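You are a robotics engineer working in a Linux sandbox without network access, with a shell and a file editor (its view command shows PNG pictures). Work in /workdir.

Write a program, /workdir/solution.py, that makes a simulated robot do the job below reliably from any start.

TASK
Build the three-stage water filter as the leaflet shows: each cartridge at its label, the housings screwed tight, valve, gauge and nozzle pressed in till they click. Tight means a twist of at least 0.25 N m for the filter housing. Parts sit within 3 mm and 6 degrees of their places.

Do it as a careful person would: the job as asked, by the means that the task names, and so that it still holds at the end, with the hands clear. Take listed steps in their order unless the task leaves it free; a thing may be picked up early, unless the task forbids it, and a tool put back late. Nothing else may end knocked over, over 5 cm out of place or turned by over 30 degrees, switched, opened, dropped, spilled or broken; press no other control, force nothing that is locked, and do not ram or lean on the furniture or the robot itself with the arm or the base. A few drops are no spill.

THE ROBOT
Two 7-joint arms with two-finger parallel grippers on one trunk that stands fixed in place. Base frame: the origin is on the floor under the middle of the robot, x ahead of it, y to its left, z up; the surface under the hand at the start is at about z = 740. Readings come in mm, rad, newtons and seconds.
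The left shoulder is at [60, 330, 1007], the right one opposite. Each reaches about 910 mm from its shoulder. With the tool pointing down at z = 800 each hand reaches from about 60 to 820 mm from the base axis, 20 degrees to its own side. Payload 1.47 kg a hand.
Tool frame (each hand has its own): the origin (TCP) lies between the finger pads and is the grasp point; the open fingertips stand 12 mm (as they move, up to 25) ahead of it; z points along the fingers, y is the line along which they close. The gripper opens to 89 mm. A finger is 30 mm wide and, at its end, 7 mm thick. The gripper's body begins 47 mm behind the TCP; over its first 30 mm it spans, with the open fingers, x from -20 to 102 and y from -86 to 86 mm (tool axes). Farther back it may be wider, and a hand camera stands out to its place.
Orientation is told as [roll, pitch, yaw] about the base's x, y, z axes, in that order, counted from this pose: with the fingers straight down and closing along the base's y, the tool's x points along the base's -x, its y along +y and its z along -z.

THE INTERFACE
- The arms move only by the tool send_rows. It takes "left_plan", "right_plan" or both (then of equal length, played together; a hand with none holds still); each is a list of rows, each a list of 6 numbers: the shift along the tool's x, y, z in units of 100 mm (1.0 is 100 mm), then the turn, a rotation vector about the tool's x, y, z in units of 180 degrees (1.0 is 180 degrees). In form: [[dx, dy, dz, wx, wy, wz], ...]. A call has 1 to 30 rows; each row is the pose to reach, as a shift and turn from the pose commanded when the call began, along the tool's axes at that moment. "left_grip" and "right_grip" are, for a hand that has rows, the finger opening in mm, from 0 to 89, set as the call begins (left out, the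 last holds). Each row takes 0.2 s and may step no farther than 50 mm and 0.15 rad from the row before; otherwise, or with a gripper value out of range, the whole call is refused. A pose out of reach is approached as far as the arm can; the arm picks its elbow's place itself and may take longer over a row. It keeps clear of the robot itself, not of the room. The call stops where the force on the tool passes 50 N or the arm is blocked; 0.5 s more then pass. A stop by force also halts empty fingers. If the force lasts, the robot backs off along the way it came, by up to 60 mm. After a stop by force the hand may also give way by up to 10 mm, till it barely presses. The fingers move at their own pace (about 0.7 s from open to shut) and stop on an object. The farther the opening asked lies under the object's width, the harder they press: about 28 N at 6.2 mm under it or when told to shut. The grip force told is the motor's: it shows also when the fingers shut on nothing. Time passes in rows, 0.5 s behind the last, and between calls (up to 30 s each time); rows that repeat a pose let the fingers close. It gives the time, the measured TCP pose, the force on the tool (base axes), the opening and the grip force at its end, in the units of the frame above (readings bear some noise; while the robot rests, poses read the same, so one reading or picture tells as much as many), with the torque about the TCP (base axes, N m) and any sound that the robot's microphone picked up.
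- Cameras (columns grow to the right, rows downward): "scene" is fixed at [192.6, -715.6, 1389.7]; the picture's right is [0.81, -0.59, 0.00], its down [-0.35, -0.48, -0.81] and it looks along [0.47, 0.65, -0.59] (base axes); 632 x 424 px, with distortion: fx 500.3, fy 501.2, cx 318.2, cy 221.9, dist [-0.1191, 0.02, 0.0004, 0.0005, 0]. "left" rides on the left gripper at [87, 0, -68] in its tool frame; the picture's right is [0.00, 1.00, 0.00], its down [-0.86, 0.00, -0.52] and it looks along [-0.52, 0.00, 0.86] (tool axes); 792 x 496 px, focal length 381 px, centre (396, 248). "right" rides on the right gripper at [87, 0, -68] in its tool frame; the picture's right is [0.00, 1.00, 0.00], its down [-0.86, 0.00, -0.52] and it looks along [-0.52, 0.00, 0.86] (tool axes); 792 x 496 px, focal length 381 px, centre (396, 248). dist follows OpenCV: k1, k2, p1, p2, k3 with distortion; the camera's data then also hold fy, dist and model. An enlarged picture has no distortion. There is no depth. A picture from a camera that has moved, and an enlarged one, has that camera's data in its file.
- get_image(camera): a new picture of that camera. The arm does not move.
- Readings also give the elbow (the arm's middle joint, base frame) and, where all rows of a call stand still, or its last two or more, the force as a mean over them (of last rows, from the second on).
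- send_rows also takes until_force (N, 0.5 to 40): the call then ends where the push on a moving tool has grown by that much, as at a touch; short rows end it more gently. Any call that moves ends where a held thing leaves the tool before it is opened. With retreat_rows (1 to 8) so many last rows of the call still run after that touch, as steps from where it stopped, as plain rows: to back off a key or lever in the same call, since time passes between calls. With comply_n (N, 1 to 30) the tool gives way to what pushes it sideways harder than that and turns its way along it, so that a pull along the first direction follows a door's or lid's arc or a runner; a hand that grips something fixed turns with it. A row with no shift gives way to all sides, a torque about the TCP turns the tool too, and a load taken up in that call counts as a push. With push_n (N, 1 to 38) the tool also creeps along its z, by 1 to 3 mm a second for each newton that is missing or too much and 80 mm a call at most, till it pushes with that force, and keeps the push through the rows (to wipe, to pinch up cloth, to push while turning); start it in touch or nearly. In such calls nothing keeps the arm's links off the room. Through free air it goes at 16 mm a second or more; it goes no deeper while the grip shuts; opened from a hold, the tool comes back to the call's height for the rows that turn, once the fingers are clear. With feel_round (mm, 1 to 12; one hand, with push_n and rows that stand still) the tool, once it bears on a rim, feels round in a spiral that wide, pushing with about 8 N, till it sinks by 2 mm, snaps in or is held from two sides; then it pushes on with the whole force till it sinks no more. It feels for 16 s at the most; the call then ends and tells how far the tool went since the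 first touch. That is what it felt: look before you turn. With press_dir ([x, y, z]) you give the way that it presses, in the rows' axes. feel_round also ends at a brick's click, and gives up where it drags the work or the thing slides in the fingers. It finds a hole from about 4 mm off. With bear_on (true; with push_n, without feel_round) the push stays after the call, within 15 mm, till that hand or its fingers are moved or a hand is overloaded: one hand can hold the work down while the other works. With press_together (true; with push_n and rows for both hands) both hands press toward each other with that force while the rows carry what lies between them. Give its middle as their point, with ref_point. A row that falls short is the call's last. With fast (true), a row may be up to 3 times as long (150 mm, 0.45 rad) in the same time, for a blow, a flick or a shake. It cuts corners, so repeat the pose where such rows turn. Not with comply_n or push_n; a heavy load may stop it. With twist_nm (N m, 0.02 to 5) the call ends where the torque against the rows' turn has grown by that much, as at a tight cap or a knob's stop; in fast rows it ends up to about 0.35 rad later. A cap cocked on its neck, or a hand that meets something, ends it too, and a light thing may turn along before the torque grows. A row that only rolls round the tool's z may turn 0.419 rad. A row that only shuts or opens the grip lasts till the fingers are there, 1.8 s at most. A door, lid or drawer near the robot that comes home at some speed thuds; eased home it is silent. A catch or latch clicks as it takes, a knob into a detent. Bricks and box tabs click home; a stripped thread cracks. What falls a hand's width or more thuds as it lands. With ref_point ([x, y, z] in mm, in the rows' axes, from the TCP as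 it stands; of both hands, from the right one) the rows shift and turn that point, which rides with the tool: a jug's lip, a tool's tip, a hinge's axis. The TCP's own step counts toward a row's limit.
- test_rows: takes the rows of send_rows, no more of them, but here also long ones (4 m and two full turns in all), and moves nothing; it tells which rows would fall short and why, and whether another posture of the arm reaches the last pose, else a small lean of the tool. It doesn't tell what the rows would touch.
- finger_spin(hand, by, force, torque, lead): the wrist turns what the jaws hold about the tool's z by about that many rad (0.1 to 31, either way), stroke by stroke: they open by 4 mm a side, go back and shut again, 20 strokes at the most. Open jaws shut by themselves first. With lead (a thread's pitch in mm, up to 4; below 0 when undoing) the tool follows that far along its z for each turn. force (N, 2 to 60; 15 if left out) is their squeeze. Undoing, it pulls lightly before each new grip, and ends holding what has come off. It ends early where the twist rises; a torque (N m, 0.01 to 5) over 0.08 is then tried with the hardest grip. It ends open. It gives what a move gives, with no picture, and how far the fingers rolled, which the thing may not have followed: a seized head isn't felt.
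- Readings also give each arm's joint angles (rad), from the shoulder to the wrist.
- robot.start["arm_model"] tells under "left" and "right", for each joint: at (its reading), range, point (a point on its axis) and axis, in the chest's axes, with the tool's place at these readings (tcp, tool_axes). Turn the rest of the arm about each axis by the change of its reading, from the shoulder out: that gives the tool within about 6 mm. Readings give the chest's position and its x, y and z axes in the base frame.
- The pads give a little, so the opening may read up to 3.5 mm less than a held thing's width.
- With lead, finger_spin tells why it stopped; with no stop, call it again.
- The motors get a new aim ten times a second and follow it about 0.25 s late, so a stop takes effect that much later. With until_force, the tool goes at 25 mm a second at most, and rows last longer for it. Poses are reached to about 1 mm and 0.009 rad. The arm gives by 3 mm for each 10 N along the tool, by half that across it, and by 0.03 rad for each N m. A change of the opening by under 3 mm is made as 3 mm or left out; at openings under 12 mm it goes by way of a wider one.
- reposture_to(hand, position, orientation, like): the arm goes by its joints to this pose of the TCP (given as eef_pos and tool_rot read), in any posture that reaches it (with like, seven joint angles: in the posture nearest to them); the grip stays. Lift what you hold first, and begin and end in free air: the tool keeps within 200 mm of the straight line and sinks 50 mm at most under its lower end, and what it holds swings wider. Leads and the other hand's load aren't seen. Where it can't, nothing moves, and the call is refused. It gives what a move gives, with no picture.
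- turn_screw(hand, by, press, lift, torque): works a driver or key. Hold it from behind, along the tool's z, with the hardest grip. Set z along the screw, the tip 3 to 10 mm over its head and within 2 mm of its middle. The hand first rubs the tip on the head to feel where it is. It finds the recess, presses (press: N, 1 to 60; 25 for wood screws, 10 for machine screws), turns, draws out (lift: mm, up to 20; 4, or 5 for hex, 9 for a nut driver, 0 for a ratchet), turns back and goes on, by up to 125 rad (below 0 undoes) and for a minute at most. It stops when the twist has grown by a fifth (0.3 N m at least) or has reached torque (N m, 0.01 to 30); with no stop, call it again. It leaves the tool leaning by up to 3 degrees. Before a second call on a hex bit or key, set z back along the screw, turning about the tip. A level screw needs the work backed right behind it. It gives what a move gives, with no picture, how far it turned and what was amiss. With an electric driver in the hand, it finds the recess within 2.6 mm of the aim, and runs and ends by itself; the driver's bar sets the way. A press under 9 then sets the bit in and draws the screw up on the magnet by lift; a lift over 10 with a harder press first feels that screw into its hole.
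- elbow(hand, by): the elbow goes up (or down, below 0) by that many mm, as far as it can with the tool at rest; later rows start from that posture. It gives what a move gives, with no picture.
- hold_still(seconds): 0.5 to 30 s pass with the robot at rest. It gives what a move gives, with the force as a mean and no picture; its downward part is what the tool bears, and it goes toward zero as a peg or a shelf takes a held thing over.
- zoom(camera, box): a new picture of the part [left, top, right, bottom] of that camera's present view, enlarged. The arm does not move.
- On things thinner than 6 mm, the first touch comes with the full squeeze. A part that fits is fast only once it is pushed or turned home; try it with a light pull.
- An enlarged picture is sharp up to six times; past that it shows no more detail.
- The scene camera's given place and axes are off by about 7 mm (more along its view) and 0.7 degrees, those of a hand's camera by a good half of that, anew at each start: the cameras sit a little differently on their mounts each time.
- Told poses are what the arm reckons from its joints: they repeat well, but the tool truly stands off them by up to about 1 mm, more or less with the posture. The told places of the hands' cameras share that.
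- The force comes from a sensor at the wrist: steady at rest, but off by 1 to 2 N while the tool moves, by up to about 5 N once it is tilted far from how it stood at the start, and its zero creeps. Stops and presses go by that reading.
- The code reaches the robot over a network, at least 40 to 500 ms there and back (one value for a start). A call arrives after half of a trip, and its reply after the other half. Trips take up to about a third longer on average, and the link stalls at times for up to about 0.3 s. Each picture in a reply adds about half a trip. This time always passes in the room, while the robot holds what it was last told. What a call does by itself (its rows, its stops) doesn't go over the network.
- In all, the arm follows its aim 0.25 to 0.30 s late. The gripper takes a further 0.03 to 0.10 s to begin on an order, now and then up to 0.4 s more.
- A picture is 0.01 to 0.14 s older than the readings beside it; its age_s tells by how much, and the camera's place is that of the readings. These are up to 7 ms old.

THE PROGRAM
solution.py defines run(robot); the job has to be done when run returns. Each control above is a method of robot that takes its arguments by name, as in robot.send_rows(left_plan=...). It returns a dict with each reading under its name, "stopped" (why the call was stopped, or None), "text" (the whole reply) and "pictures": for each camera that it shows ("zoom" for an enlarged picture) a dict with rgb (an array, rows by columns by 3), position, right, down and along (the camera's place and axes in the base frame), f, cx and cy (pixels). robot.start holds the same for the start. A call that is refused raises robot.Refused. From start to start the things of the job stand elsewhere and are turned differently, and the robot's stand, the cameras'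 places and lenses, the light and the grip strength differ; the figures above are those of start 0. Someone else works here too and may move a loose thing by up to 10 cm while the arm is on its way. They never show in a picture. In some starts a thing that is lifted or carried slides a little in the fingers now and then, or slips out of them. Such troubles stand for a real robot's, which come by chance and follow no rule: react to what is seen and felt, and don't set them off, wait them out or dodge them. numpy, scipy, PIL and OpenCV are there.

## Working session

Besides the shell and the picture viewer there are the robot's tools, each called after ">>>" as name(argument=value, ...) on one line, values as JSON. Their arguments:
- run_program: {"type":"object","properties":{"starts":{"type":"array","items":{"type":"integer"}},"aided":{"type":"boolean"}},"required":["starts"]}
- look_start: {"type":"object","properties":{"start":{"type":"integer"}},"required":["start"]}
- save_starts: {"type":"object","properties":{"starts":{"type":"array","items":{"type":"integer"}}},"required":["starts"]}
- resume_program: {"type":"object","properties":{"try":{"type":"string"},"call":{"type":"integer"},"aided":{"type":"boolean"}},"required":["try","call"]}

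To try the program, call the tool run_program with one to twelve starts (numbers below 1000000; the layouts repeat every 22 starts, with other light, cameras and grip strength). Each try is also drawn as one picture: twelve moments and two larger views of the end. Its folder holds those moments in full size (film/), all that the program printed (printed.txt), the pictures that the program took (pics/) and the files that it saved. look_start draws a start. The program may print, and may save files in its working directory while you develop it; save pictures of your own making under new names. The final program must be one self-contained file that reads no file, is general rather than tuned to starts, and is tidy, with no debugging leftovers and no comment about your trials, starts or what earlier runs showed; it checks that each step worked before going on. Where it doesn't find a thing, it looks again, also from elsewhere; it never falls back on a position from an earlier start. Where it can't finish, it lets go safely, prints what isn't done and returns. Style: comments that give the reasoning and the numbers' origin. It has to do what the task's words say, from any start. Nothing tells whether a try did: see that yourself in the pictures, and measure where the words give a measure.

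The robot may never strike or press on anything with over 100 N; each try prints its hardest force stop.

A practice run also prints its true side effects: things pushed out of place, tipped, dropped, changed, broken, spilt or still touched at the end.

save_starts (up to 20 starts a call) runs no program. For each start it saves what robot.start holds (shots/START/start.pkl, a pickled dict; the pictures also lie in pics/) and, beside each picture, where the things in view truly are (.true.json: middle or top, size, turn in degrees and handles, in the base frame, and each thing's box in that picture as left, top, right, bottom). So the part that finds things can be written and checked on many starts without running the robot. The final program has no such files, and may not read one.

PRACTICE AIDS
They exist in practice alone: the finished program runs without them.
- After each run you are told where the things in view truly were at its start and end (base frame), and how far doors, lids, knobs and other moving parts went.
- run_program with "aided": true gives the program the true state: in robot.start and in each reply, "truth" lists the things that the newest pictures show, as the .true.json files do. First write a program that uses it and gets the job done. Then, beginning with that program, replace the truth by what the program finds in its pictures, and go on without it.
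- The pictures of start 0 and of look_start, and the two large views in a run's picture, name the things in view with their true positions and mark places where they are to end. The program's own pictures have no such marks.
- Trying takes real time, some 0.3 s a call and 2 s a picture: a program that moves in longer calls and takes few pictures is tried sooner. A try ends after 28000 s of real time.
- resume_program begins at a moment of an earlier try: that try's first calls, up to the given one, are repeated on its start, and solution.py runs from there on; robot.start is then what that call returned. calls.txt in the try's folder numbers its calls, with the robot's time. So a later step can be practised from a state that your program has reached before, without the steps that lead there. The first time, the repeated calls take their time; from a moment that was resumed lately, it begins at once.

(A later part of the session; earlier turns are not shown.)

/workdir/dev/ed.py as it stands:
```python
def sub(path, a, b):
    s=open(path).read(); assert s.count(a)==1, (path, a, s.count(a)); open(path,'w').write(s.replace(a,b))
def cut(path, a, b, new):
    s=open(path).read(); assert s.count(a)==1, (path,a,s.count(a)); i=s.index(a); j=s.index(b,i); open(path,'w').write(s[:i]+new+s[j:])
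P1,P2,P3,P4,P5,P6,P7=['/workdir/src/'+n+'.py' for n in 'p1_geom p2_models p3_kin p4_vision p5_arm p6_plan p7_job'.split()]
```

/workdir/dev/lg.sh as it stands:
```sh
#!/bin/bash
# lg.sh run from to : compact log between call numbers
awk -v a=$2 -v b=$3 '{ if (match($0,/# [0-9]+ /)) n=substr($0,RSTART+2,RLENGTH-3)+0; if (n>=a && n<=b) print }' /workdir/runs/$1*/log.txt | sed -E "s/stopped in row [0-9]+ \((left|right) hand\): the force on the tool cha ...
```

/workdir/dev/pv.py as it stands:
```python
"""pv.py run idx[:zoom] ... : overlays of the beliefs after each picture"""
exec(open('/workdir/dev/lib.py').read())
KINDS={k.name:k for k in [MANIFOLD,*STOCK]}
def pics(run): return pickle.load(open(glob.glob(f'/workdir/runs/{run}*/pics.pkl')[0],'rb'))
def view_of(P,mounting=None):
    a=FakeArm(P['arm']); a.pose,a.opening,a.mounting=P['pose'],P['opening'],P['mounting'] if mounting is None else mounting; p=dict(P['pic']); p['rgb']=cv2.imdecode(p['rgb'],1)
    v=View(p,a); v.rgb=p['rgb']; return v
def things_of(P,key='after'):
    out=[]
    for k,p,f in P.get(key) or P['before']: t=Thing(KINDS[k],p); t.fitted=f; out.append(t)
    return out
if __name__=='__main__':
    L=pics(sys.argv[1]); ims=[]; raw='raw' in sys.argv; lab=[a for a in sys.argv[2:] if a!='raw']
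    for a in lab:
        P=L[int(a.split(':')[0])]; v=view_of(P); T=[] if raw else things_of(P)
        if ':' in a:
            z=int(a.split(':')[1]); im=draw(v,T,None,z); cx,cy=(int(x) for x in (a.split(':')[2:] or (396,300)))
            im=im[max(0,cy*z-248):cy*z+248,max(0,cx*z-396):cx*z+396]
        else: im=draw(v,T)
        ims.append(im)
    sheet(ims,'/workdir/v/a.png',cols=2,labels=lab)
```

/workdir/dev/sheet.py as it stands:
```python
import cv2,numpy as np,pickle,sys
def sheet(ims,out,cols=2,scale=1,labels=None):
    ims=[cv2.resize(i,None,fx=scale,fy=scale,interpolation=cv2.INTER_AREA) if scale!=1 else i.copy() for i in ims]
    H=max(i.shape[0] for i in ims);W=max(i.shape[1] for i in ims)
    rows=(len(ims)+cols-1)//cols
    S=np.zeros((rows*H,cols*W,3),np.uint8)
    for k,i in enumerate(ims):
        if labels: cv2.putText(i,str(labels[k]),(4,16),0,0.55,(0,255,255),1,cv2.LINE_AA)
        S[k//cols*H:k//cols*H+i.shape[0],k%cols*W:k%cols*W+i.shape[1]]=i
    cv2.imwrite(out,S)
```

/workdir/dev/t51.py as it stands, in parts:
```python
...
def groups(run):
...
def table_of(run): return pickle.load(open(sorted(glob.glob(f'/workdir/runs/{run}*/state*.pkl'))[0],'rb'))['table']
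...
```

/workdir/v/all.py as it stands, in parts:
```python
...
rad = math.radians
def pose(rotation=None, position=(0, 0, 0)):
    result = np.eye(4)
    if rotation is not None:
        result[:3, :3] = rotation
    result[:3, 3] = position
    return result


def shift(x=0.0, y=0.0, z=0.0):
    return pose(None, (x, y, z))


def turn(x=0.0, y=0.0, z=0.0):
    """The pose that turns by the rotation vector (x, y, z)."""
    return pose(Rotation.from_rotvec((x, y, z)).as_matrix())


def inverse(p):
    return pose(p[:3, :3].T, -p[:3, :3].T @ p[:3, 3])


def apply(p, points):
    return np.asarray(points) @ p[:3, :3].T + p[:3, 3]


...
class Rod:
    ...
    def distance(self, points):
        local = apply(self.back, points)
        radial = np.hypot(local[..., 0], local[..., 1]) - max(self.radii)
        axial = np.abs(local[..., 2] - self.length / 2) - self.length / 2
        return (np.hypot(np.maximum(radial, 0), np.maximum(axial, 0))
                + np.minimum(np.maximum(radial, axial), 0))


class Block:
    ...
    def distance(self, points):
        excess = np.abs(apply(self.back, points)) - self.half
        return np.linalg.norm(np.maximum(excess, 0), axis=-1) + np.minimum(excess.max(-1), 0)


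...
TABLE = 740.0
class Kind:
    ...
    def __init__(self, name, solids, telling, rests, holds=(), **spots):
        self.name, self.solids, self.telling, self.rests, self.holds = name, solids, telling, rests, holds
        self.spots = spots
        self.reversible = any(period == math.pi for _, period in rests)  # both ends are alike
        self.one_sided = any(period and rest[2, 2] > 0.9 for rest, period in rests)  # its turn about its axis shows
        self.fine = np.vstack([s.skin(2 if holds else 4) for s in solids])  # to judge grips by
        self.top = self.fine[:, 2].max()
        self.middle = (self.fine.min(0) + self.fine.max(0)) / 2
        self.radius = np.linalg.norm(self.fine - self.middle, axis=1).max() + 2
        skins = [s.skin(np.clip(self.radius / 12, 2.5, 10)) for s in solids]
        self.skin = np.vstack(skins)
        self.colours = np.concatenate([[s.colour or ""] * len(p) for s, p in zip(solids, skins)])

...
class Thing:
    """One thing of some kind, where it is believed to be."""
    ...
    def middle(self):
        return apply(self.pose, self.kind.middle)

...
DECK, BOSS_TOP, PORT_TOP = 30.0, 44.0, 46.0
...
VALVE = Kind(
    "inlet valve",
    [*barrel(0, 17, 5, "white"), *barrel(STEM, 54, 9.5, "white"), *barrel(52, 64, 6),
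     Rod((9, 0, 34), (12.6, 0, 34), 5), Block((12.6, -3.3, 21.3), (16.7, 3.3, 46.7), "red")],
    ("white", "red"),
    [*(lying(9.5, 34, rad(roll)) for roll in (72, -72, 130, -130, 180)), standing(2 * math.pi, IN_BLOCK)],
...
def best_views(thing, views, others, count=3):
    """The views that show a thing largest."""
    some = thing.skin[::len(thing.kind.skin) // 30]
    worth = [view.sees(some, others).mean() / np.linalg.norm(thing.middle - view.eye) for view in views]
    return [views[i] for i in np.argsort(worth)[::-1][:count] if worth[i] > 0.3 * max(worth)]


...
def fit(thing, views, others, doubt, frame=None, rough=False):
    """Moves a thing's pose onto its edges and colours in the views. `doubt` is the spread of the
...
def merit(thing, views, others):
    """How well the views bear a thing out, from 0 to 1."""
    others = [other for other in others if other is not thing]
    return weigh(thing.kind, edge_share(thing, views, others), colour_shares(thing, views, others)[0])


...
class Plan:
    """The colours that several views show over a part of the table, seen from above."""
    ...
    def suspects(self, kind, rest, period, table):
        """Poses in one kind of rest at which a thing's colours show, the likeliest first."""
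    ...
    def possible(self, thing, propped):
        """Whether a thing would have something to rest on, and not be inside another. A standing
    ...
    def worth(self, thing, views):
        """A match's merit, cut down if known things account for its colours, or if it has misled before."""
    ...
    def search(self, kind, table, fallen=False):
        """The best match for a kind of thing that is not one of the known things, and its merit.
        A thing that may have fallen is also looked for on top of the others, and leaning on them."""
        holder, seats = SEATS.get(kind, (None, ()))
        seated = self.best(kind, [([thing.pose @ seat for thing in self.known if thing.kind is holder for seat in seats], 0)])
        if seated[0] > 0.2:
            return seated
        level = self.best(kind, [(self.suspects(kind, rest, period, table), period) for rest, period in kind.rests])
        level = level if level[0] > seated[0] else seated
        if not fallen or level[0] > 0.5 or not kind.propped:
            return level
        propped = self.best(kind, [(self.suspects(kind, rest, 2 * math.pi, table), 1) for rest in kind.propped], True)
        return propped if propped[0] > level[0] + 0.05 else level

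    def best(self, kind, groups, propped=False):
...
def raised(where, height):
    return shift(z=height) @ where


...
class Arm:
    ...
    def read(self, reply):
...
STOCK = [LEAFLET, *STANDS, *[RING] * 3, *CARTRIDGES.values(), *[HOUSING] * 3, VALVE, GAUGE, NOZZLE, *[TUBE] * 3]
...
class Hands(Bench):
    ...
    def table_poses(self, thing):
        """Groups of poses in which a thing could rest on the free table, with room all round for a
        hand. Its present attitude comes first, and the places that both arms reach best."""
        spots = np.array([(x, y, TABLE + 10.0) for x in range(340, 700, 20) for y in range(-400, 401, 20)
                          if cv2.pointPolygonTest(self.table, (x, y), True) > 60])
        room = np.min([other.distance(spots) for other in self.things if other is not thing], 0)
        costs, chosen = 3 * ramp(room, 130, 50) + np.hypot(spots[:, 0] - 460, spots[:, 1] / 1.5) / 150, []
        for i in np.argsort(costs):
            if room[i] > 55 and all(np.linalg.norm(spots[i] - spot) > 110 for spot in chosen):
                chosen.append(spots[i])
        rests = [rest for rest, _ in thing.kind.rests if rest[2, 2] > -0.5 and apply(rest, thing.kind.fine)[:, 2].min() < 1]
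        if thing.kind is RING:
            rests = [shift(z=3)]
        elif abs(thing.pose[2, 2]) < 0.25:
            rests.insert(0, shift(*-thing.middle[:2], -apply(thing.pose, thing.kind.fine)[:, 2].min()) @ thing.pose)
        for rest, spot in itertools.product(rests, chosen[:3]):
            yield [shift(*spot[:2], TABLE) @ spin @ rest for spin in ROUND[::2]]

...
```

```bash
cd /workdir && dev/lg.sh 055 495 612 "zzz" | cut -c1-200; grep -c "TEST DROP" runs/055*/log.txt
```

```text
 # 495 1160s R repo [ 500.7 -399.2 1086.4] F [ 0.8 -0.2 -0.6] w 68.1 
 # 496 1163s R repo [ 640.3 -118.2 918.7] F [ 0.6 0.1 -0.7] w 68.1 
 # 497 1167s R send 16 {u: 5} [ 640. -119.2 878.8] F [ 0.6 0.1 -0.2] w 68.1 
 # 498 1235s R fing {'by': 22, 'force': 20, 'torque': 0.45, 'lead': 3} [ 640.2 -118.5 871.3] F [ 0.5 0.1 -0.1] w 67.2 the twist at the wrist rose to the torque asked for ['fingers rolled: 15.691', 'st
 # 499 1236s R send 1 {g: 68.0} [ 640.2 -118.5 871.3] F [0.6 0.3 0.1] w 67.2 
 # 500 1238s R send 7 [ 640.2 -118.7 941.8] F [ 0.7 0.3 -0.6] w 67.2 
 > feel_in_place filter housing filter housing
 > set_fingers_on filter housing
 # 501 1240s R send 1 {g: 0.0} [ 640.3 -118.7 941.7] F [ 0.7 0.2 -0.5] w 0.0 
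 # 502 1242s R repo [ 639.9 -117.9 945.9] F [ 0.5 0.1 -0.6] w 0.0 
 # 503 1248s R send 30 {u: 3} [ 640.3 -118.1 909.2] F [ 0.6 0.1 -0.2] w 0.0 
 # 504 1252s R send 20 {u: 3} [ 640.2 -118. 893. ] F [ 0.6 -0.2 0.5] w 0.0 TOUCH
 # 505 1253s R send 7 {u: 3} [ 640.1 -118. 893. ] F [ 0.5 -0.2 0.7] w 0.0 TOUCH
 < set_fingers_on 34.7
 # 506 1255s R send 3 [ 639.5 -118. 962.5] F [ 0.7 0.4 -0.3] w 0.0 
== 12 inlet valve call 506 t 1255 cpu 162
> take inlet valve
 > come_to inlet valve
 # 507 1257s R send 1 {g: 39.78} [ 639.7 -117.9 962.6] F [ 0.6 0.1 -0.5] w 40.0 
 # 508 1259s R repo [ 438.7 -141.4 900.4] F [ 0.5 0.5 -0.3] Tz -0.06 w 40.0 
 # 509 1260s R send 3 [ 439.3 -141.2 840.4] F [ 0.7 0.3 -0.2] Tz -0.07 w 40.0 
 # 510 picture 71 right come_to
 < come_to right lean 30/60 cost 0.4 w 26 s 0 o 40 back 0/0 err [-1.1 -0.4 0.3] tilt 90/90 yaw -178/-178.0
 # 511 1261s R send 1 [ 438. -141.5 840.5] F [ 0.6 0.6 -0.2] Tz -0.06 w 40.0 
 # 512 1267s R send 28 {u: 5} [ 438.3 -140.9 770.8] F [0.7 0.9 0. ] Tz -0.07 w 40.0 
 # 513 1268s R send 1 {g: 0.0} [ 438.5 -141. 771. ] F [0.4 0.6 0.4] Tz -0.07 w 26.5 
 # 514 1271s R send 10 {u: 14} [ 438.4 -141.3 801.2] F [ 0.6 0.8 -0.4] Tz -0.07 w 26.5 
> insert inlet valve
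 # 515 1273s R send 5 [ 438.2 -141.6 906. ] F [ 0.1 0.5 -0.5] w 26.5 
 # 516 1275s R repo [489. -57.4 892.4] F [ 0.1 0.1 -0.4] w 26.5 
 # 517 1277s R repo [538.3 20.4 910.7] F [ 0.3 0.5 -0.2] w 26.5 
 # 518 1279s R repo [565. 61.6 900.8] F [ 0.1 0. -0.9] w 0.0 stopped (right hand): the held thing left the tool
Trying again, as the inlet valve left the fingers.
> recover
 # 519 1280s R send 1 {g: 14.0} [565.4 62.1 901.4] F [ 0.7 0.1 -0.1] w 14.0 
 # 520 1283s R repo [ 536.6 -354.6 1045.9] F [ 0.6 0.4 -0.3] w 14.0 
 # 521 1285s R repo [ 249.5 -479.6 1129.9] F [0.1 0.4 0. ] w 14.0 
 # 522 1287s L repo [ 508.9 341.5 1120.7] F [ 0.7 -0.5 -0.4] w 68.3 
 # 523 1290s L repo [578.5 -35.3 981.3] F [ 0.7 -0.5 -0.4] w 68.3 
 # 524 1292s L send 1 {g: 89.0} [577.7 -37. 980. ] F [ 0. 0.1 -0.4] w 88.8 
 # 525 picture 72 left pictures_from
 # 526 1294s L repo [ 578. 46.5 1004.9] F [ 0.6 -0.2 0.1] w 88.8 
 # 527 1296s L repo [478.2 62.5 980.4] F [ 0.9 -0.2 -0.9] w 88.8 
 # 528 picture 73 left pictures_from
 # 529 1298s L repo [ 639.5 90.7 1020.8] F [ 0.4 -0.3 -0.4] w 88.8 
 # 530 1300s L repo [677.7 62.5 979.5] F [ 0.8 -0.5 0. ] Tz -0.05 w 88.8 
 # 531 picture 74 left pictures_from
 # 532 1303s L repo [577.3 162.4 980.5] F [ 0.6 -0.3 -0.7] w 88.8 
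 # 533 picture 75 left pictures_from
 > take_stock
 gone? fitting block False moved 2.4 
 gone? pressure gauge False moved 2.2 err [ 0.9 -0.8 0.8] tilt 90/90 yaw 61/-119.0
 < take_stock missing []
> make_room inlet valve
Trying again, as no hand gets at the inlet valve.
> recover
 # 534 1334s L send 1 {g: 89.0} [577.3 162.4 980.4] F [ 1.2 -0.3 -0.5] w 88.8 
 # 535 1337s L repo [580.3 113.5 981. ] F [ 0.5 -0.5 -0.4] w 88.8 
 # 536 1339s L repo [577.2 62.6 980.3] F [ 1.1 -0.4 -0.7] w 88.8 
 # 537 picture 76 left pictures_from
 # 538 1342s L repo [ 574.8 157.7 1005.9] F [ 0.7 -0.5 -1. ] Tz 0.06 w 88.8 
 # 539 1344s L repo [478. 162.6 980.4] F [ 1. -0.3 -0.2] Tz 0.06 w 88.8 
 # 540 picture 77 left pictures_from
 # 541 1346s L repo [ 631.8 206.7 1022.2] F [ 0.7 -0.2 0. ] w 88.8 
 # 542 1347s L repo [677.8 163.1 979.9] F [ 0.8 -0.4 -0.1] w 88.8 
 # 543 picture 78 left pictures_from
 # 544 1350s L repo [577.1 262.8 980.3] F [ 0.8 -0.5 -0.3] w 88.8 
 # 545 picture 79 left pictures_from
 > take_stock
 gone? inlet valve False moved 5.6 err [-3.5 5.3 8.3] tilt 90/90 yaw -2/173.0
 < take_stock missing []
> take inlet valve
 > come_to inlet valve
 # 546 1384s L repo [ 249.7 480.2 1129.5] F [ 1.2 -0.5 -0.4] w 88.8 
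 # 547 1386s R send 1 {g: 77.5} [ 249.5 -479.7 1129.7] F [ 0.5 0.3 -0.6] w 77.5 
 # 548 1388s R repo [ 540.8 -454.8 1086.9] F [ 0.7 0.8 -0.3] Tz -0.11 w 77.5 
 # 549 1391s R repo [588.9 56. 899.7] F [ 1.1 0.1 -0.2] w 77.5 
 # 550 1392s R send 1 [588.9 55.3 884.4] F [ 0.7 0.6 -0.3] Tz -0.09 w 77.5 
 # 551 picture 80 right come_to
 gone? inlet valve False moved 5.9 err [-4.7 -0.5 8.3] tilt 90/90 yaw -0/173.0
 # 552 1423s R send 1 {g: 73.8} [589. 55.2 884.7] F [ 0.7 0.6 -0.4] Tz -0.09 w 73.6 
 # 553 1424s R send 1 [588.4 54.7 899.1] F [ 0.5 0.5 -0.4] Tz -0.08 w 73.6 
 # 554 1426s R repo [580. 57.7 905.7] F [ 1. 0.5 -0.7] Tz -0.09 w 73.6 
 # 555 1427s R send 2 [581.2 57.2 876.6] F [ 0.8 0.8 -0.6] Tz -0.09 w 73.6 
 # 556 picture 81 right come_to
 < come_to right lean 30/30 cost 2.7 w 60 s 60 o 74 back 0/0 err [-5.1 -1.5 8.3] tilt 90/90 yaw 0/173.0
 # 557 1428s R send 1 [579.8 56.4 876.1] F [ 0.6 0.4 -0.3] Tz -0.06 w 73.6 
 # 558 1434s R send 28 {u: 5} [580.5 56.7 805.9] F [ 0.8 0.2 -0.3] Tz -0.05 w 73.6 
 # 559 1436s R send 1 {g: 0.0} [581.1 57.2 808.4] F [-0.2 1.4 2.6] Tz -0.08 w 0.0 
Trying again, as the fingers did not close on the inlet valve.
> recover
 # 560 1437s R send 1 {g: 14.0} [580.4 56. 806.4] F [0.2 0.9 0.4] Tz -0.06 w 14.0 
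 # 561 1439s R send 5 [580.1 56.1 911.4] F [ 1. 0.1 -0.2] Tz -0.06 w 14.0 
 # 562 1442s R repo [ 522.3 -368.4 1077.8] F [ 0.4 0.6 -0.5] w 14.0 
 # 563 1445s R repo [ 250.3 -480.1 1129.7] F [ 0.6 0.6 -0.6] w 14.0 
 # 564 1447s L repo [ 525.8 339.6 1132.4] F [ 1. -0.1 -0.3] w 88.8 
 # 565 1449s L repo [596.5 -52.9 978.8] F [ 1. -0.1 -0.7] w 88.8 
 # 566 picture 82 left pictures_from
 # 567 1451s L repo [ 603.6 27.7 1007.3] F [ 0.6 -0.3 -0.3] w 88.8 
 # 568 1453s L repo [497.5 49.1 980.8] F [ 0.5 -0.2 -0.3] w 88.8 
 # 569 picture 83 left pictures_from
 # 570 1455s L repo [ 645. 102.7 1010.9] F [ 0.8 -0.7 -0.6] Tz 0.08 w 88.8 
 # 571 1457s L repo [683.1 98.2 981. ] F [ 0.6 -0.2 0. ] w 88.8 
 # 572 picture 84 left pictures_from
 # 573 1459s L repo [596.7 148.8 980.7] F [ 0.3 -0.4 -0.4] w 88.8 
 # 574 picture 85 left pictures_from
 > take_stock
 < take_stock missing []
> take inlet valve
 > come_to inlet valve
 # 575 1492s L repo [ 465.5 400.6 1098.4] F [ 0.8 -0.2 -0.4] w 88.8 
 # 576 1494s L repo [ 249.6 479.9 1129.8] F [ 0.6 -0.6 -0.4] w 88.8 
 # 577 1496s R send 1 {g: 78.47} [ 250.4 -479.8 1129.8] F [ 0.5 0. -0.8] w 78.9 
 # 578 1498s R repo [ 518.1 -408.2 1065.8] F [ 0.6 0.2 -0.5] Tz -0.06 w 78.9 
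 # 579 1500s R repo [560.4 41.9 906.2] F [ 0.9 0.7 -0.8] Tz -0.11 w 78.9 
 # 580 picture 86 right come_to
 gone? inlet valve False moved 3.6 err [-3.7 1.6 5.3] tilt 75/90 yaw -6/-178.0
 # 581 1529s R send 1 {g: 78.59} [561. 42.2 906.9] F [ 0.3 0.5 -0.2] Tz -0.08 w 78.9 
 # 582 1530s R send 3 [573.1 44.5 914.8] F [ 0.6 0.6 -0.7] Tz -0.08 w 78.9 
 # 583 picture 87 right come_to
 gone? inlet valve False moved 2.6 err [-6.2 0.8 5.3] tilt 75/90 yaw -10/-178.0
 < come_to right lean 31/16 cost 4.2 w 65 s 0 o 79 back 45/0 err [-6.2 0.8 5.3] tilt 75/90 yaw -10/-178.0
 # 584 1532s R send 1 [572. 46.1 915.1] F [ 0.7 0.4 -0.8] Tz -0.06 w 78.9 
 # 585 1538s R send 28 {u: 5} [571.4 44.9 844.5] F [ 0.5 0.4 -0.4] Tz -0.06 w 78.9 
 # 586 1542s R send 18 {u: 5} [593. 37.9 806. ] F [ 0.3 0.5 -0.1] Tz -0.05 w 78.9 
 # 587 1543s R send 1 {g: 0.0} [586.3 49. 808.4] F [ 0.4 0.7 -0.2] Tz -0.07 w 0.0 stopped in row 1 (right hand): the force on the tool passed its limit at 50 N (the readings are from after the stop)
Trying again, as the right hand has met something.
> recover
 # 588 1544s R send 1 {g: 14.0} [586.8 48.6 808.8] F [ 0.5 0.6 -0.5] Tz -0.07 w 14.0 
 # 589 1546s R send 5 [586.8 47.6 913.9] F [ 0.9 0.3 -0.6] Tz -0.05 w 14.0 
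 # 590 1548s R repo [ 523.7 -381.6 1076.1] F [ 0.4 0.2 -0.2] w 14.0 
 # 591 1549s R repo [ 249.6 -479.7 1129.8] F [ 0.8 0.2 -0.4] w 14.0 
 # 592 1552s L repo [ 518.9 339. 1128.1] F [ 0.8 -0.4 -0.4] w 88.8 
 # 593 1553s L repo [585.1 -50.9 980.6] F [ 0.7 -0.6 -0.8] w 88.8 
 # 594 picture 88 left pictures_from
 # 595 1557s L repo [ 590.2 31. 1006.2] F [ 0.7 -0.5 -0.2] w 88.8 
 # 596 1559s L repo [487.6 49.4 980.9] F [ 1. -0.2 -0.3] w 88.8 
 # 597 picture 89 left pictures_from
 # 598 1561s L repo [ 630.4 102.5 1008.7] F [ 0.8 -0.4 -0.6] w 88.8 
 # 599 1563s L repo [673.1 98.2 980.1] F [ 0.5 -0.6 -0.3] w 88.8 
 # 600 picture 90 left pictures_from
 # 601 1565s L repo [585.9 149.6 980.5] F [ 0.5 -0.4 -0.6] w 88.8 
 # 602 picture 91 left pictures_from
 > take_stock
 gone? inlet valve True moved 0.0 err [-20.2 15.8 6.3] tilt 75/90 yaw -10/-177.0
 < take_stock missing []
> make_room inlet valve
Trying again, as no hand gets at the inlet valve.
> recover
 # 603 1596s L send 1 {g: 89.0} [586.4 148.7 980.5] F [ 0.8 -0.4 -0.5] w 88.8 
 # 604 1599s L repo [589.8 99.6 981.4] F [ 1.2 -0.3 -0.2] Tz -0.05 w 88.8 
 # 605 1601s L repo [586.2 49.6 980. ] F [ 0.9 -0.1 -0.4] w 88.8 
 # 606 picture 92 left pictures_from
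 # 607 1604s L repo [ 587.2 144.8 1006. ] F [ 0.6 -0.3 0. ] w 88.8 
 # 608 1606s L repo [486.8 149.4 981.2] F [ 0.8 -0.4 -0.4] w 88.8 
 # 609 picture 93 left pictures_from
 # 610 1609s L repo [ 645.7 194.6 1023. ] F [ 0.6 -0.4 -0.5] w 88.8 
 # 611 1610s L repo [685.5 149.6 980.5] F [ 1.2 -0.4 -0.4] w 88.8 
 # 612 picture 94 left pictures_from
6
```

View /workdir/runs/055_start127/film.png

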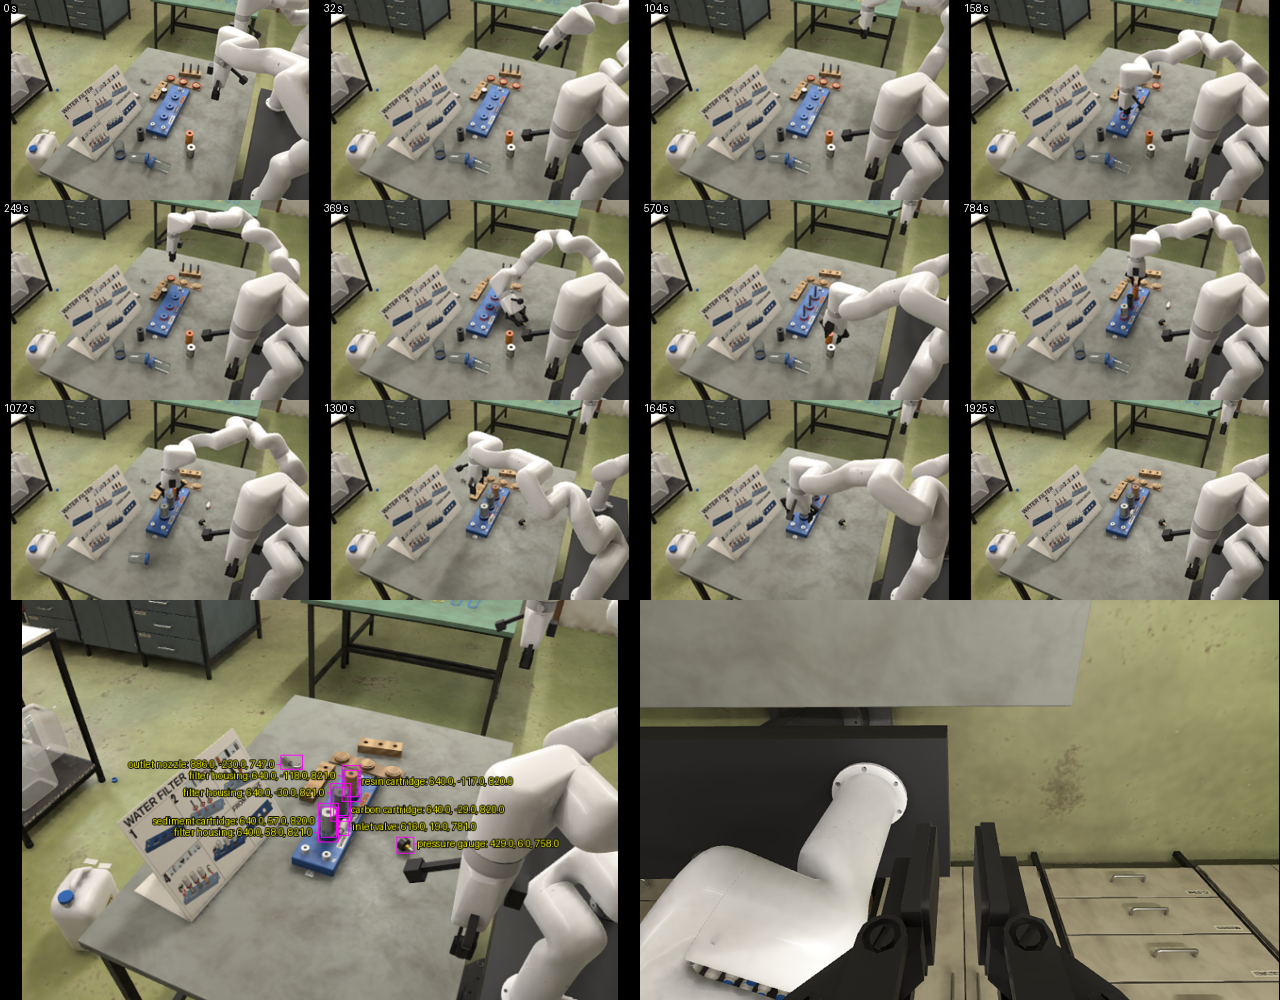

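```bash
cd /workdir && python3 dev/pv.py 055 72:3:396:250 73:3:396:250 74:3:396:250 75:3:396:250 80:2:396:300 86:2:396:300; cat dev/t51.py
```

```text
"""replays the searches of recoveries: t51.py run kindword... ; true merit with the thing taken out, and the best false one"""
exec(open('/workdir/dev/pv.py').read().split("\nif __name__")[0])
def groups(run):
    L=pics(run); log=open(glob.glob(f'/workdir/runs/{run}*/log.txt')[0]).read().split('\n'); out=[]; cur=None
    for l in log:
        if l.strip().startswith('> recover'): cur=[]
        m=re.search(r'picture (\d+) \w+ pictures_from',l)
        if m and cur is not None: cur.append(int(m.group(1)))
        if '< take_stock' in l and cur: out.append(cur); cur=[]
        if l.startswith(('> take ','==','> seat','> tight','> prep','> insert')): cur=None
    return L,out
def err(t,T):
    c=[np.linalg.norm(np.array(x['centre'])-t.middle) for x in T if x['name']==t.kind.name]; return min(c) if c else -1
def table_of(run): return pickle.load(open(sorted(glob.glob(f'/workdir/runs/{run}*/state*.pkl'))[0],'rb'))['table']
if __name__=='__main__':
  run=sys.argv[1]; L,G=groups(run); table=table_of(run)
  for g in G:
    V=[view_of(L[i]) for i in g]; T=[t for i in g for t in L[i]['truth'] or []]; known=things_of(L[g[-1]],'before')
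    c=np.mean([v.eye+v.frame[:3,2]*360 for v in V[:4]],0)[:2]; box=(c-260,c+260) if len(V)<8 else IN_REACH; s=''
    for k in dict.fromkeys(STOCK):
        if not any(w in k.name for w in sys.argv[2:]): continue
        K=list(known)
        for _ in range(2):
            m,t=Plan(V,K,*box).search(k,table,True); e=err(t,T) if t else -1; s+=f' | {k.name.split()[-1]} {m:.2f} e{e:.1f}'+(f' {t.middle.round()} t{math.degrees(tilt_of(t.pose)):.0f}' if t else '')
            if not 0<=e<8: break
            K.append(t)
    print(g[0],len(g),s,flush=True)
```

View /workdir/v/a.png

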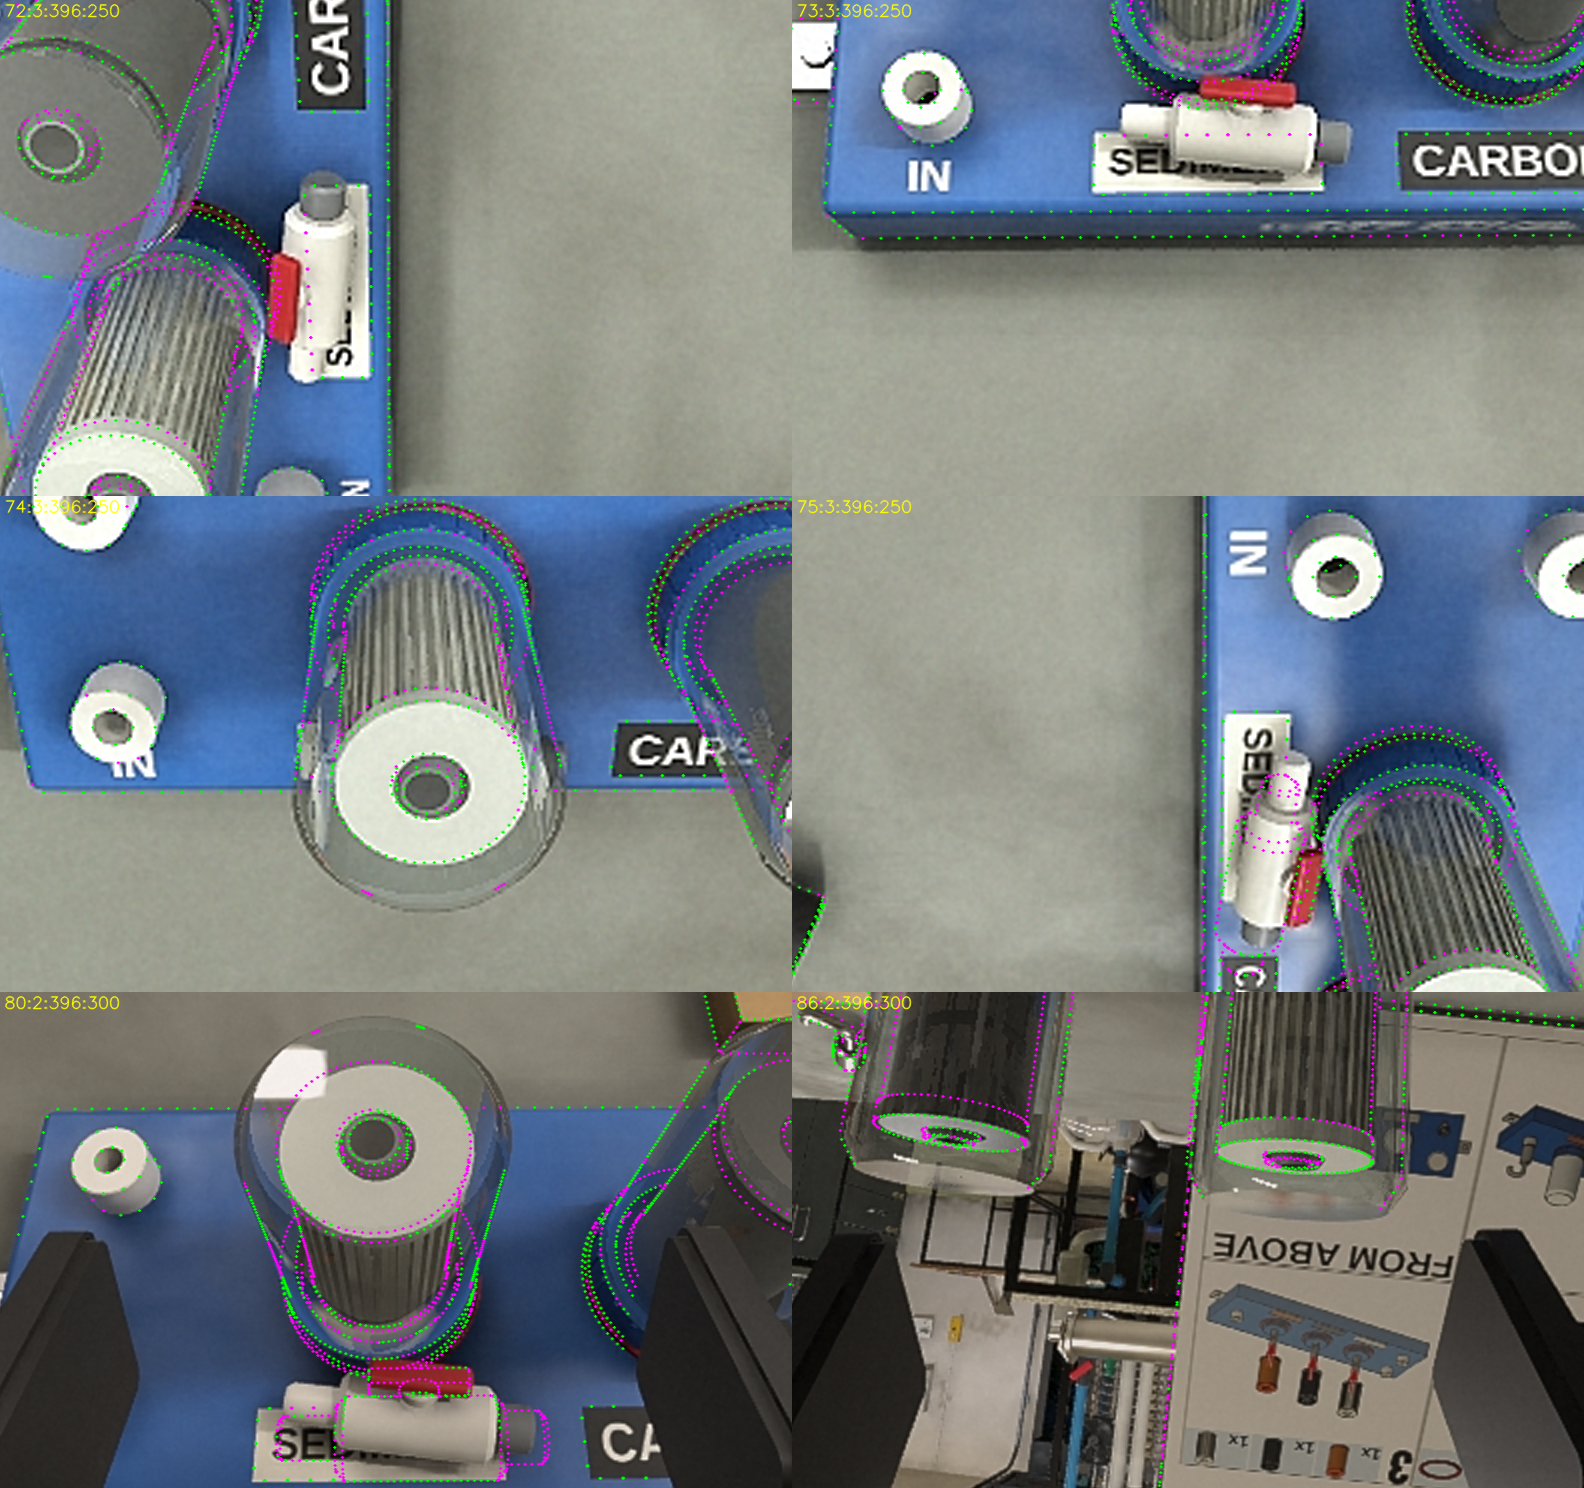

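```bash
cd /workdir && cat > dev/t63.py <<'E'
exec(open('/workdir/dev/t51.py').read().split("\nif __name__")[0])
run='055'; L,G=groups(run); table=table_of(run); print(G)
for g in G[2:7]:
    V=[view_of(L[i]) for i in g]; T=[t for i in g for t in L[i]['truth'] or [] if t['name']=='inlet valve']; known=[t for t in things_of(L[g[-1]],'before') if t.kind is not VALVE]
    if not T: continue
    c=np.array(T[0]['centre']); print(g,T[0]['centre'],T[0]['yaw'],T[0]['tilt'])
    plan=Plan(V,known,c[:2]-260,c[:2]+260); out=[]
    for i,(rest,_) in enumerate(VALVE.rests[:5]):
        for yaw in range(0,360,30):
            t=Thing(VALVE,shift(z=TABLE+DECK)@turn(z=rad(yaw))@rest); t.pose=shift(*(c-t.middle)[:2])@t.pose
            vs=best_views(t,V,known,4)
            fit(t,vs,known,(4,4,0,0,0,0.2)); out.append((plan.worth(t,vs),merit(t,vs,known),i,t))
    for w,m,i,t in sorted(out,key=lambda x:-x[0])[:3]: print(f'  deck rest {i} worth {w:.2f} merit {m:.2f}',t.middle-c,t.pose[:3,2],t.pose[:3,0],plan.possible(t,True))
    t0=time.time(); m,t=plan.search(VALVE,table,True); print(f'  search {m:.2f}',t.middle-c,t.pose[:3,2],t.pose[:3,0],f'{time.time()-t0:.0f}s')
    pickle.dump((max(out,key=lambda x:x[0])[3].pose,[(k.kind.name,k.pose,k.fitted) for k in known]),open(f'/workdir/v/deck{g[0]}.pkl','wb'))
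E
python3 dev/t63.py
```

```text
[[50, 51, 52, 53], [55, 56, 57, 58], [72, 73, 74, 75], [76, 77, 78, 79], [82, 83, 84, 85], [88, 89, 90, 91], [92, 93, 94, 95], [96, 97, 98, 99], [100, 101, 102, 103], [104, 105, 106, 107], [108, 109, 110, 111], [112, 113, 114, 115], [116, 117, 118, 119]]
[72, 73, 74, 75] [602.0, 50.0, 783.0] 173.0 90
  deck rest 2 worth 0.34 merit 0.34 [ 0.08 -0.45 -1.17] [-0.21 -0.98  0.  ] [ 0.75 -0.16  0.64] True
  deck rest 2 worth 0.33 merit 0.33 [ 0.11 -0.43 -1.17] [-0.22 -0.98  0.  ] [ 0.75 -0.17  0.64] True
  deck rest 1 worth 0.29 merit 0.29 [-3.97  0.11 -4.62] [-0.12 -0.99  0.  ] [-0.94  0.12 -0.31] True
  search 0.34 [ 2.97 -0.72 -4.49] [-0.12 -0.99 -0.01] [ 0.94 -0.11 -0.31] 16s
[76, 77, 78, 79] [602.0, 50.0, 783.0] 173.0 90
  deck rest 2 worth 0.38 merit 0.38 [ 1.99 -0.61 -1.17] [-0.11 -0.99  0.  ] [ 0.76 -0.09  0.64] True
  deck rest 2 worth 0.38 merit 0.38 [ 2.04 -0.6  -1.17] [-0.11 -0.99  0.  ] [ 0.76 -0.08  0.64] True
  deck rest 1 worth 0.28 merit 0.28 [-4.06  0.02 -4.62] [-0.1  -0.99  0.  ] [-0.95  0.1  -0.31] True
  search 0.21 [-3.59 -7.   -3.  ] [0. 0. 1.] [ 1.   -0.04  0.  ] 10s
[82, 83, 84, 85] [602.0, 34.0, 782.0] -178.0 90
  deck rest 2 worth 0.50 merit 0.50 [ 0.75 -0.43 -0.17] [ 0.02 -1.    0.  ] [0.77 0.02 0.64] True
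  deck rest 2 worth 0.50 merit 0.50 [ 0.75 -0.47 -0.17] [ 0.02 -1.    0.  ] [0.77 0.02 0.64] True
  deck rest 2 worth 0.49 merit 0.49 [ 0.77 -0.42 -0.17] [ 0.03 -1.    0.  ] [0.77 0.02 0.64] True
  search 0.40 [-0.6   0.08  5.7 ] [-0.05 -0.96  0.26] [ 1.   -0.04  0.02] 15s
[88, 89, 90, 91] [616.0, 19.0, 781.0] -177.0 90
  deck rest 2 worth 0.35 merit 0.35 [-0.79 -1.13  0.83] [ 0.06 -1.    0.  ] [0.76 0.04 0.64] True
  deck rest 2 worth 0.35 merit 0.35 [-0.83 -1.14  0.83] [ 0.05 -1.    0.  ] [0.76 0.04 0.64] True
  deck rest 0 worth 0.34 merit 0.34 [-0.4  -1.21 -2.62] [ 0.05 -1.    0.  ] [ 0.95  0.05 -0.31] True
  search 0.31 [-0.26 -4.86 -0.07] [-0.12  0.99  0.11] [0.99 0.11 0.12] 17s
[92, 93, 94, 95] [616.0, 19.0, 781.0] -177.0 90
  deck rest 0 worth 0.40 merit 0.40 [-0.1  -1.06 -2.62] [ 0.06 -1.    0.  ] [ 0.95  0.06 -0.31] True
  deck rest 0 worth 0.40 merit 0.40 [-0.07 -1.09 -2.62] [ 0.05 -1.    0.  ] [ 0.95  0.05 -0.31] True
  deck rest 2 worth 0.39 merit 0.39 [-0.65 -1.14  0.83] [ 0.06 -1.    0.  ] [0.76 0.04 0.64] True
  search 0.42 [-0.01 -1.04 -1.11] [ 0.06 -1.    0.01] [1.   0.06 0.01] 13s
```

```bash
cd /workdir && python3 - <<'E'
exec(open('/workdir/dev/ed.py').read())
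sub(P4,'''        level = self.best(kind, [(self.suspects(kind, rest, period, table), period) for rest, period in kind.rests])
        level = level if level[0] > seated[0] else seated
        if not fallen or level[0] > 0.5 or not kind.propped:
            return level
        propped = self.best(kind, [(self.suspects(kind, rest, 2 * math.pi, table), 1) for rest in kind.propped], True)
        return propped if propped[0] > level[0] + 0.05 else level
''','''        fallen = fallen and kind.propped
        rests = kind.rests + [(raised(rest, DECK), period) for rest, period in kind.on_table if fallen]
        found = self.best(kind, [(self.suspects(kind, rest, period, table), period) for rest, period in rests])
        found = found if found[0] > seated[0] else seated
        if fallen and found[0] < 0.5:
            propped = self.best(kind, [(self.suspects(kind, rest, 2 * math.pi, table), 1) for rest in kind.propped], True)
            found = propped if propped[0] > found[0] + 0.05 else found
        if fallen and found[1] and min(other.distance(found[1].skin).min() for other in self.known) < 7:
            varied = self.varied(found[1])
            found = varied if varied[0] > found[0] + 0.03 else found
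        return found

    def varied(self, thing):
        """The best match near a part that touches others: it may rest at any roll, and its ends are easily mixed up."""
        kind, hub, best = thing.kind, shift(z=thing.kind.middle[2]), (0, None)
        views = best_views(thing, self.views, self.known, 4)
        for end, roll in itertools.product((0, math.pi), (-1, -0.5, 0, 0.5, 1) if kind.one_sided else (0,)):
            guess = Thing(kind, thing.pose @ hub @ turn(x=end) @ turn(z=roll) @ inverse(hub))
            for share in (1, 0.4):
                fit(guess, views, self.known, share * np.array((4, 4, 5, 0.12, 0.12, 0.25 * kind.one_sided)), guess.pose @ hub)
            if self.possible(guess, True):
                best = max(best, (self.worth(guess, views), guess), key=lambda pair: pair[0])
        return best
''')
sub(P2,'''        self.top = self.fine[:, 2].max()
''','''        self.on_table = [(rest, period) for rest, period in rests if apply(rest, self.fine)[:, 2].min() < 1]
        self.top = self.fine[:, 2].max()
''')
sub(P7,'''[rest for rest, _ in thing.kind.rests if rest[2, 2] > -0.5 and apply(rest, thing.kind.fine)[:, 2].min() < 1]''','''[rest for rest, _ in thing.kind.on_table if rest[2, 2] > -0.5]''')
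E
cat > dev/t64.py <<'E'
exec(open('/workdir/dev/t51.py').read().split("\nif __name__")[0])
run='055'; L,G=groups(run); table=table_of(run)
for g in G[2:8]:
    V=[view_of(L[i]) for i in g]; T=[t for i in g for t in L[i]['truth'] or [] if t['name']=='inlet valve']; known=[t for t in things_of(L[g[-1]],'before') if t.kind is not VALVE]
    c=np.array(T[0]['centre']); plan=Plan(V,known,c[:2]-260,c[:2]+260)
    t0=time.time(); m,t=plan.search(VALVE,table,True); print(g,f'  search {m:.2f}',t.middle-c,t.pose[:3,2],t.pose[:3,0],f'{time.time()-t0:.0f}s')
    pickle.dump((t.pose,[(k.kind.name,k.pose,k.fitted) for k in known]),open(f'/workdir/v/deck{g[0]}.pkl','wb'))
E
python3 dev/t64.py; python3 -c "
exec(open('/workdir/dev/lib.py').read())
for k in dict.fromkeys(STOCK): print(k.name,len(k.rests),len(k.on_table),len(k.propped),round(k.radius))"
```

```text
[72, 73, 74, 75]   search 0.47 [ 1.47 -0.62 -0.17] [-0.12 -0.99 -0.01] [ 0.51 -0.06  0.86] 24s
[76, 77, 78, 79]   search 0.48 [ 0.95 -0.48  0.64] [-0.11 -0.99 -0.  ] [ 0.49 -0.06  0.87] 17s
[82, 83, 84, 85]   search 0.50 [ 0.76 -0.42 -0.17] [ 0.02 -1.    0.  ] [0.77 0.02 0.64] 20s
[88, 89, 90, 91]   search 0.39 [-0.07 -1.01 -0.24] [ 0.05 -1.    0.01] [0.95 0.05 0.3 ] 23s
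[92, 93, 94, 95]   search 0.40 [-0.68 -1.15  0.83] [ 0.06 -1.    0.  ] [0.76 0.05 0.64] 19s
[96, 97, 98, 99]   search 0.36 [ 0.96 -1.53 -2.62] [ 0.06 -1.    0.  ] [ 0.95  0.05 -0.31] 13s
leaflet 1 1 0 265
seal holder 1 1 0 130
fitting block 1 1 0 94
tube block 1 1 0 81
seal ring 3 1 14 30
sediment cartridge 2 2 12 42
carbon cartridge 2 2 12 42
resin cartridge 2 2 12 42
filter housing 3 3 14 56
inlet valve 6 5 20 35
pressure gauge 4 3 14 30
outlet nozzle 3 2 20 45
core tube 2 2 12 46
```

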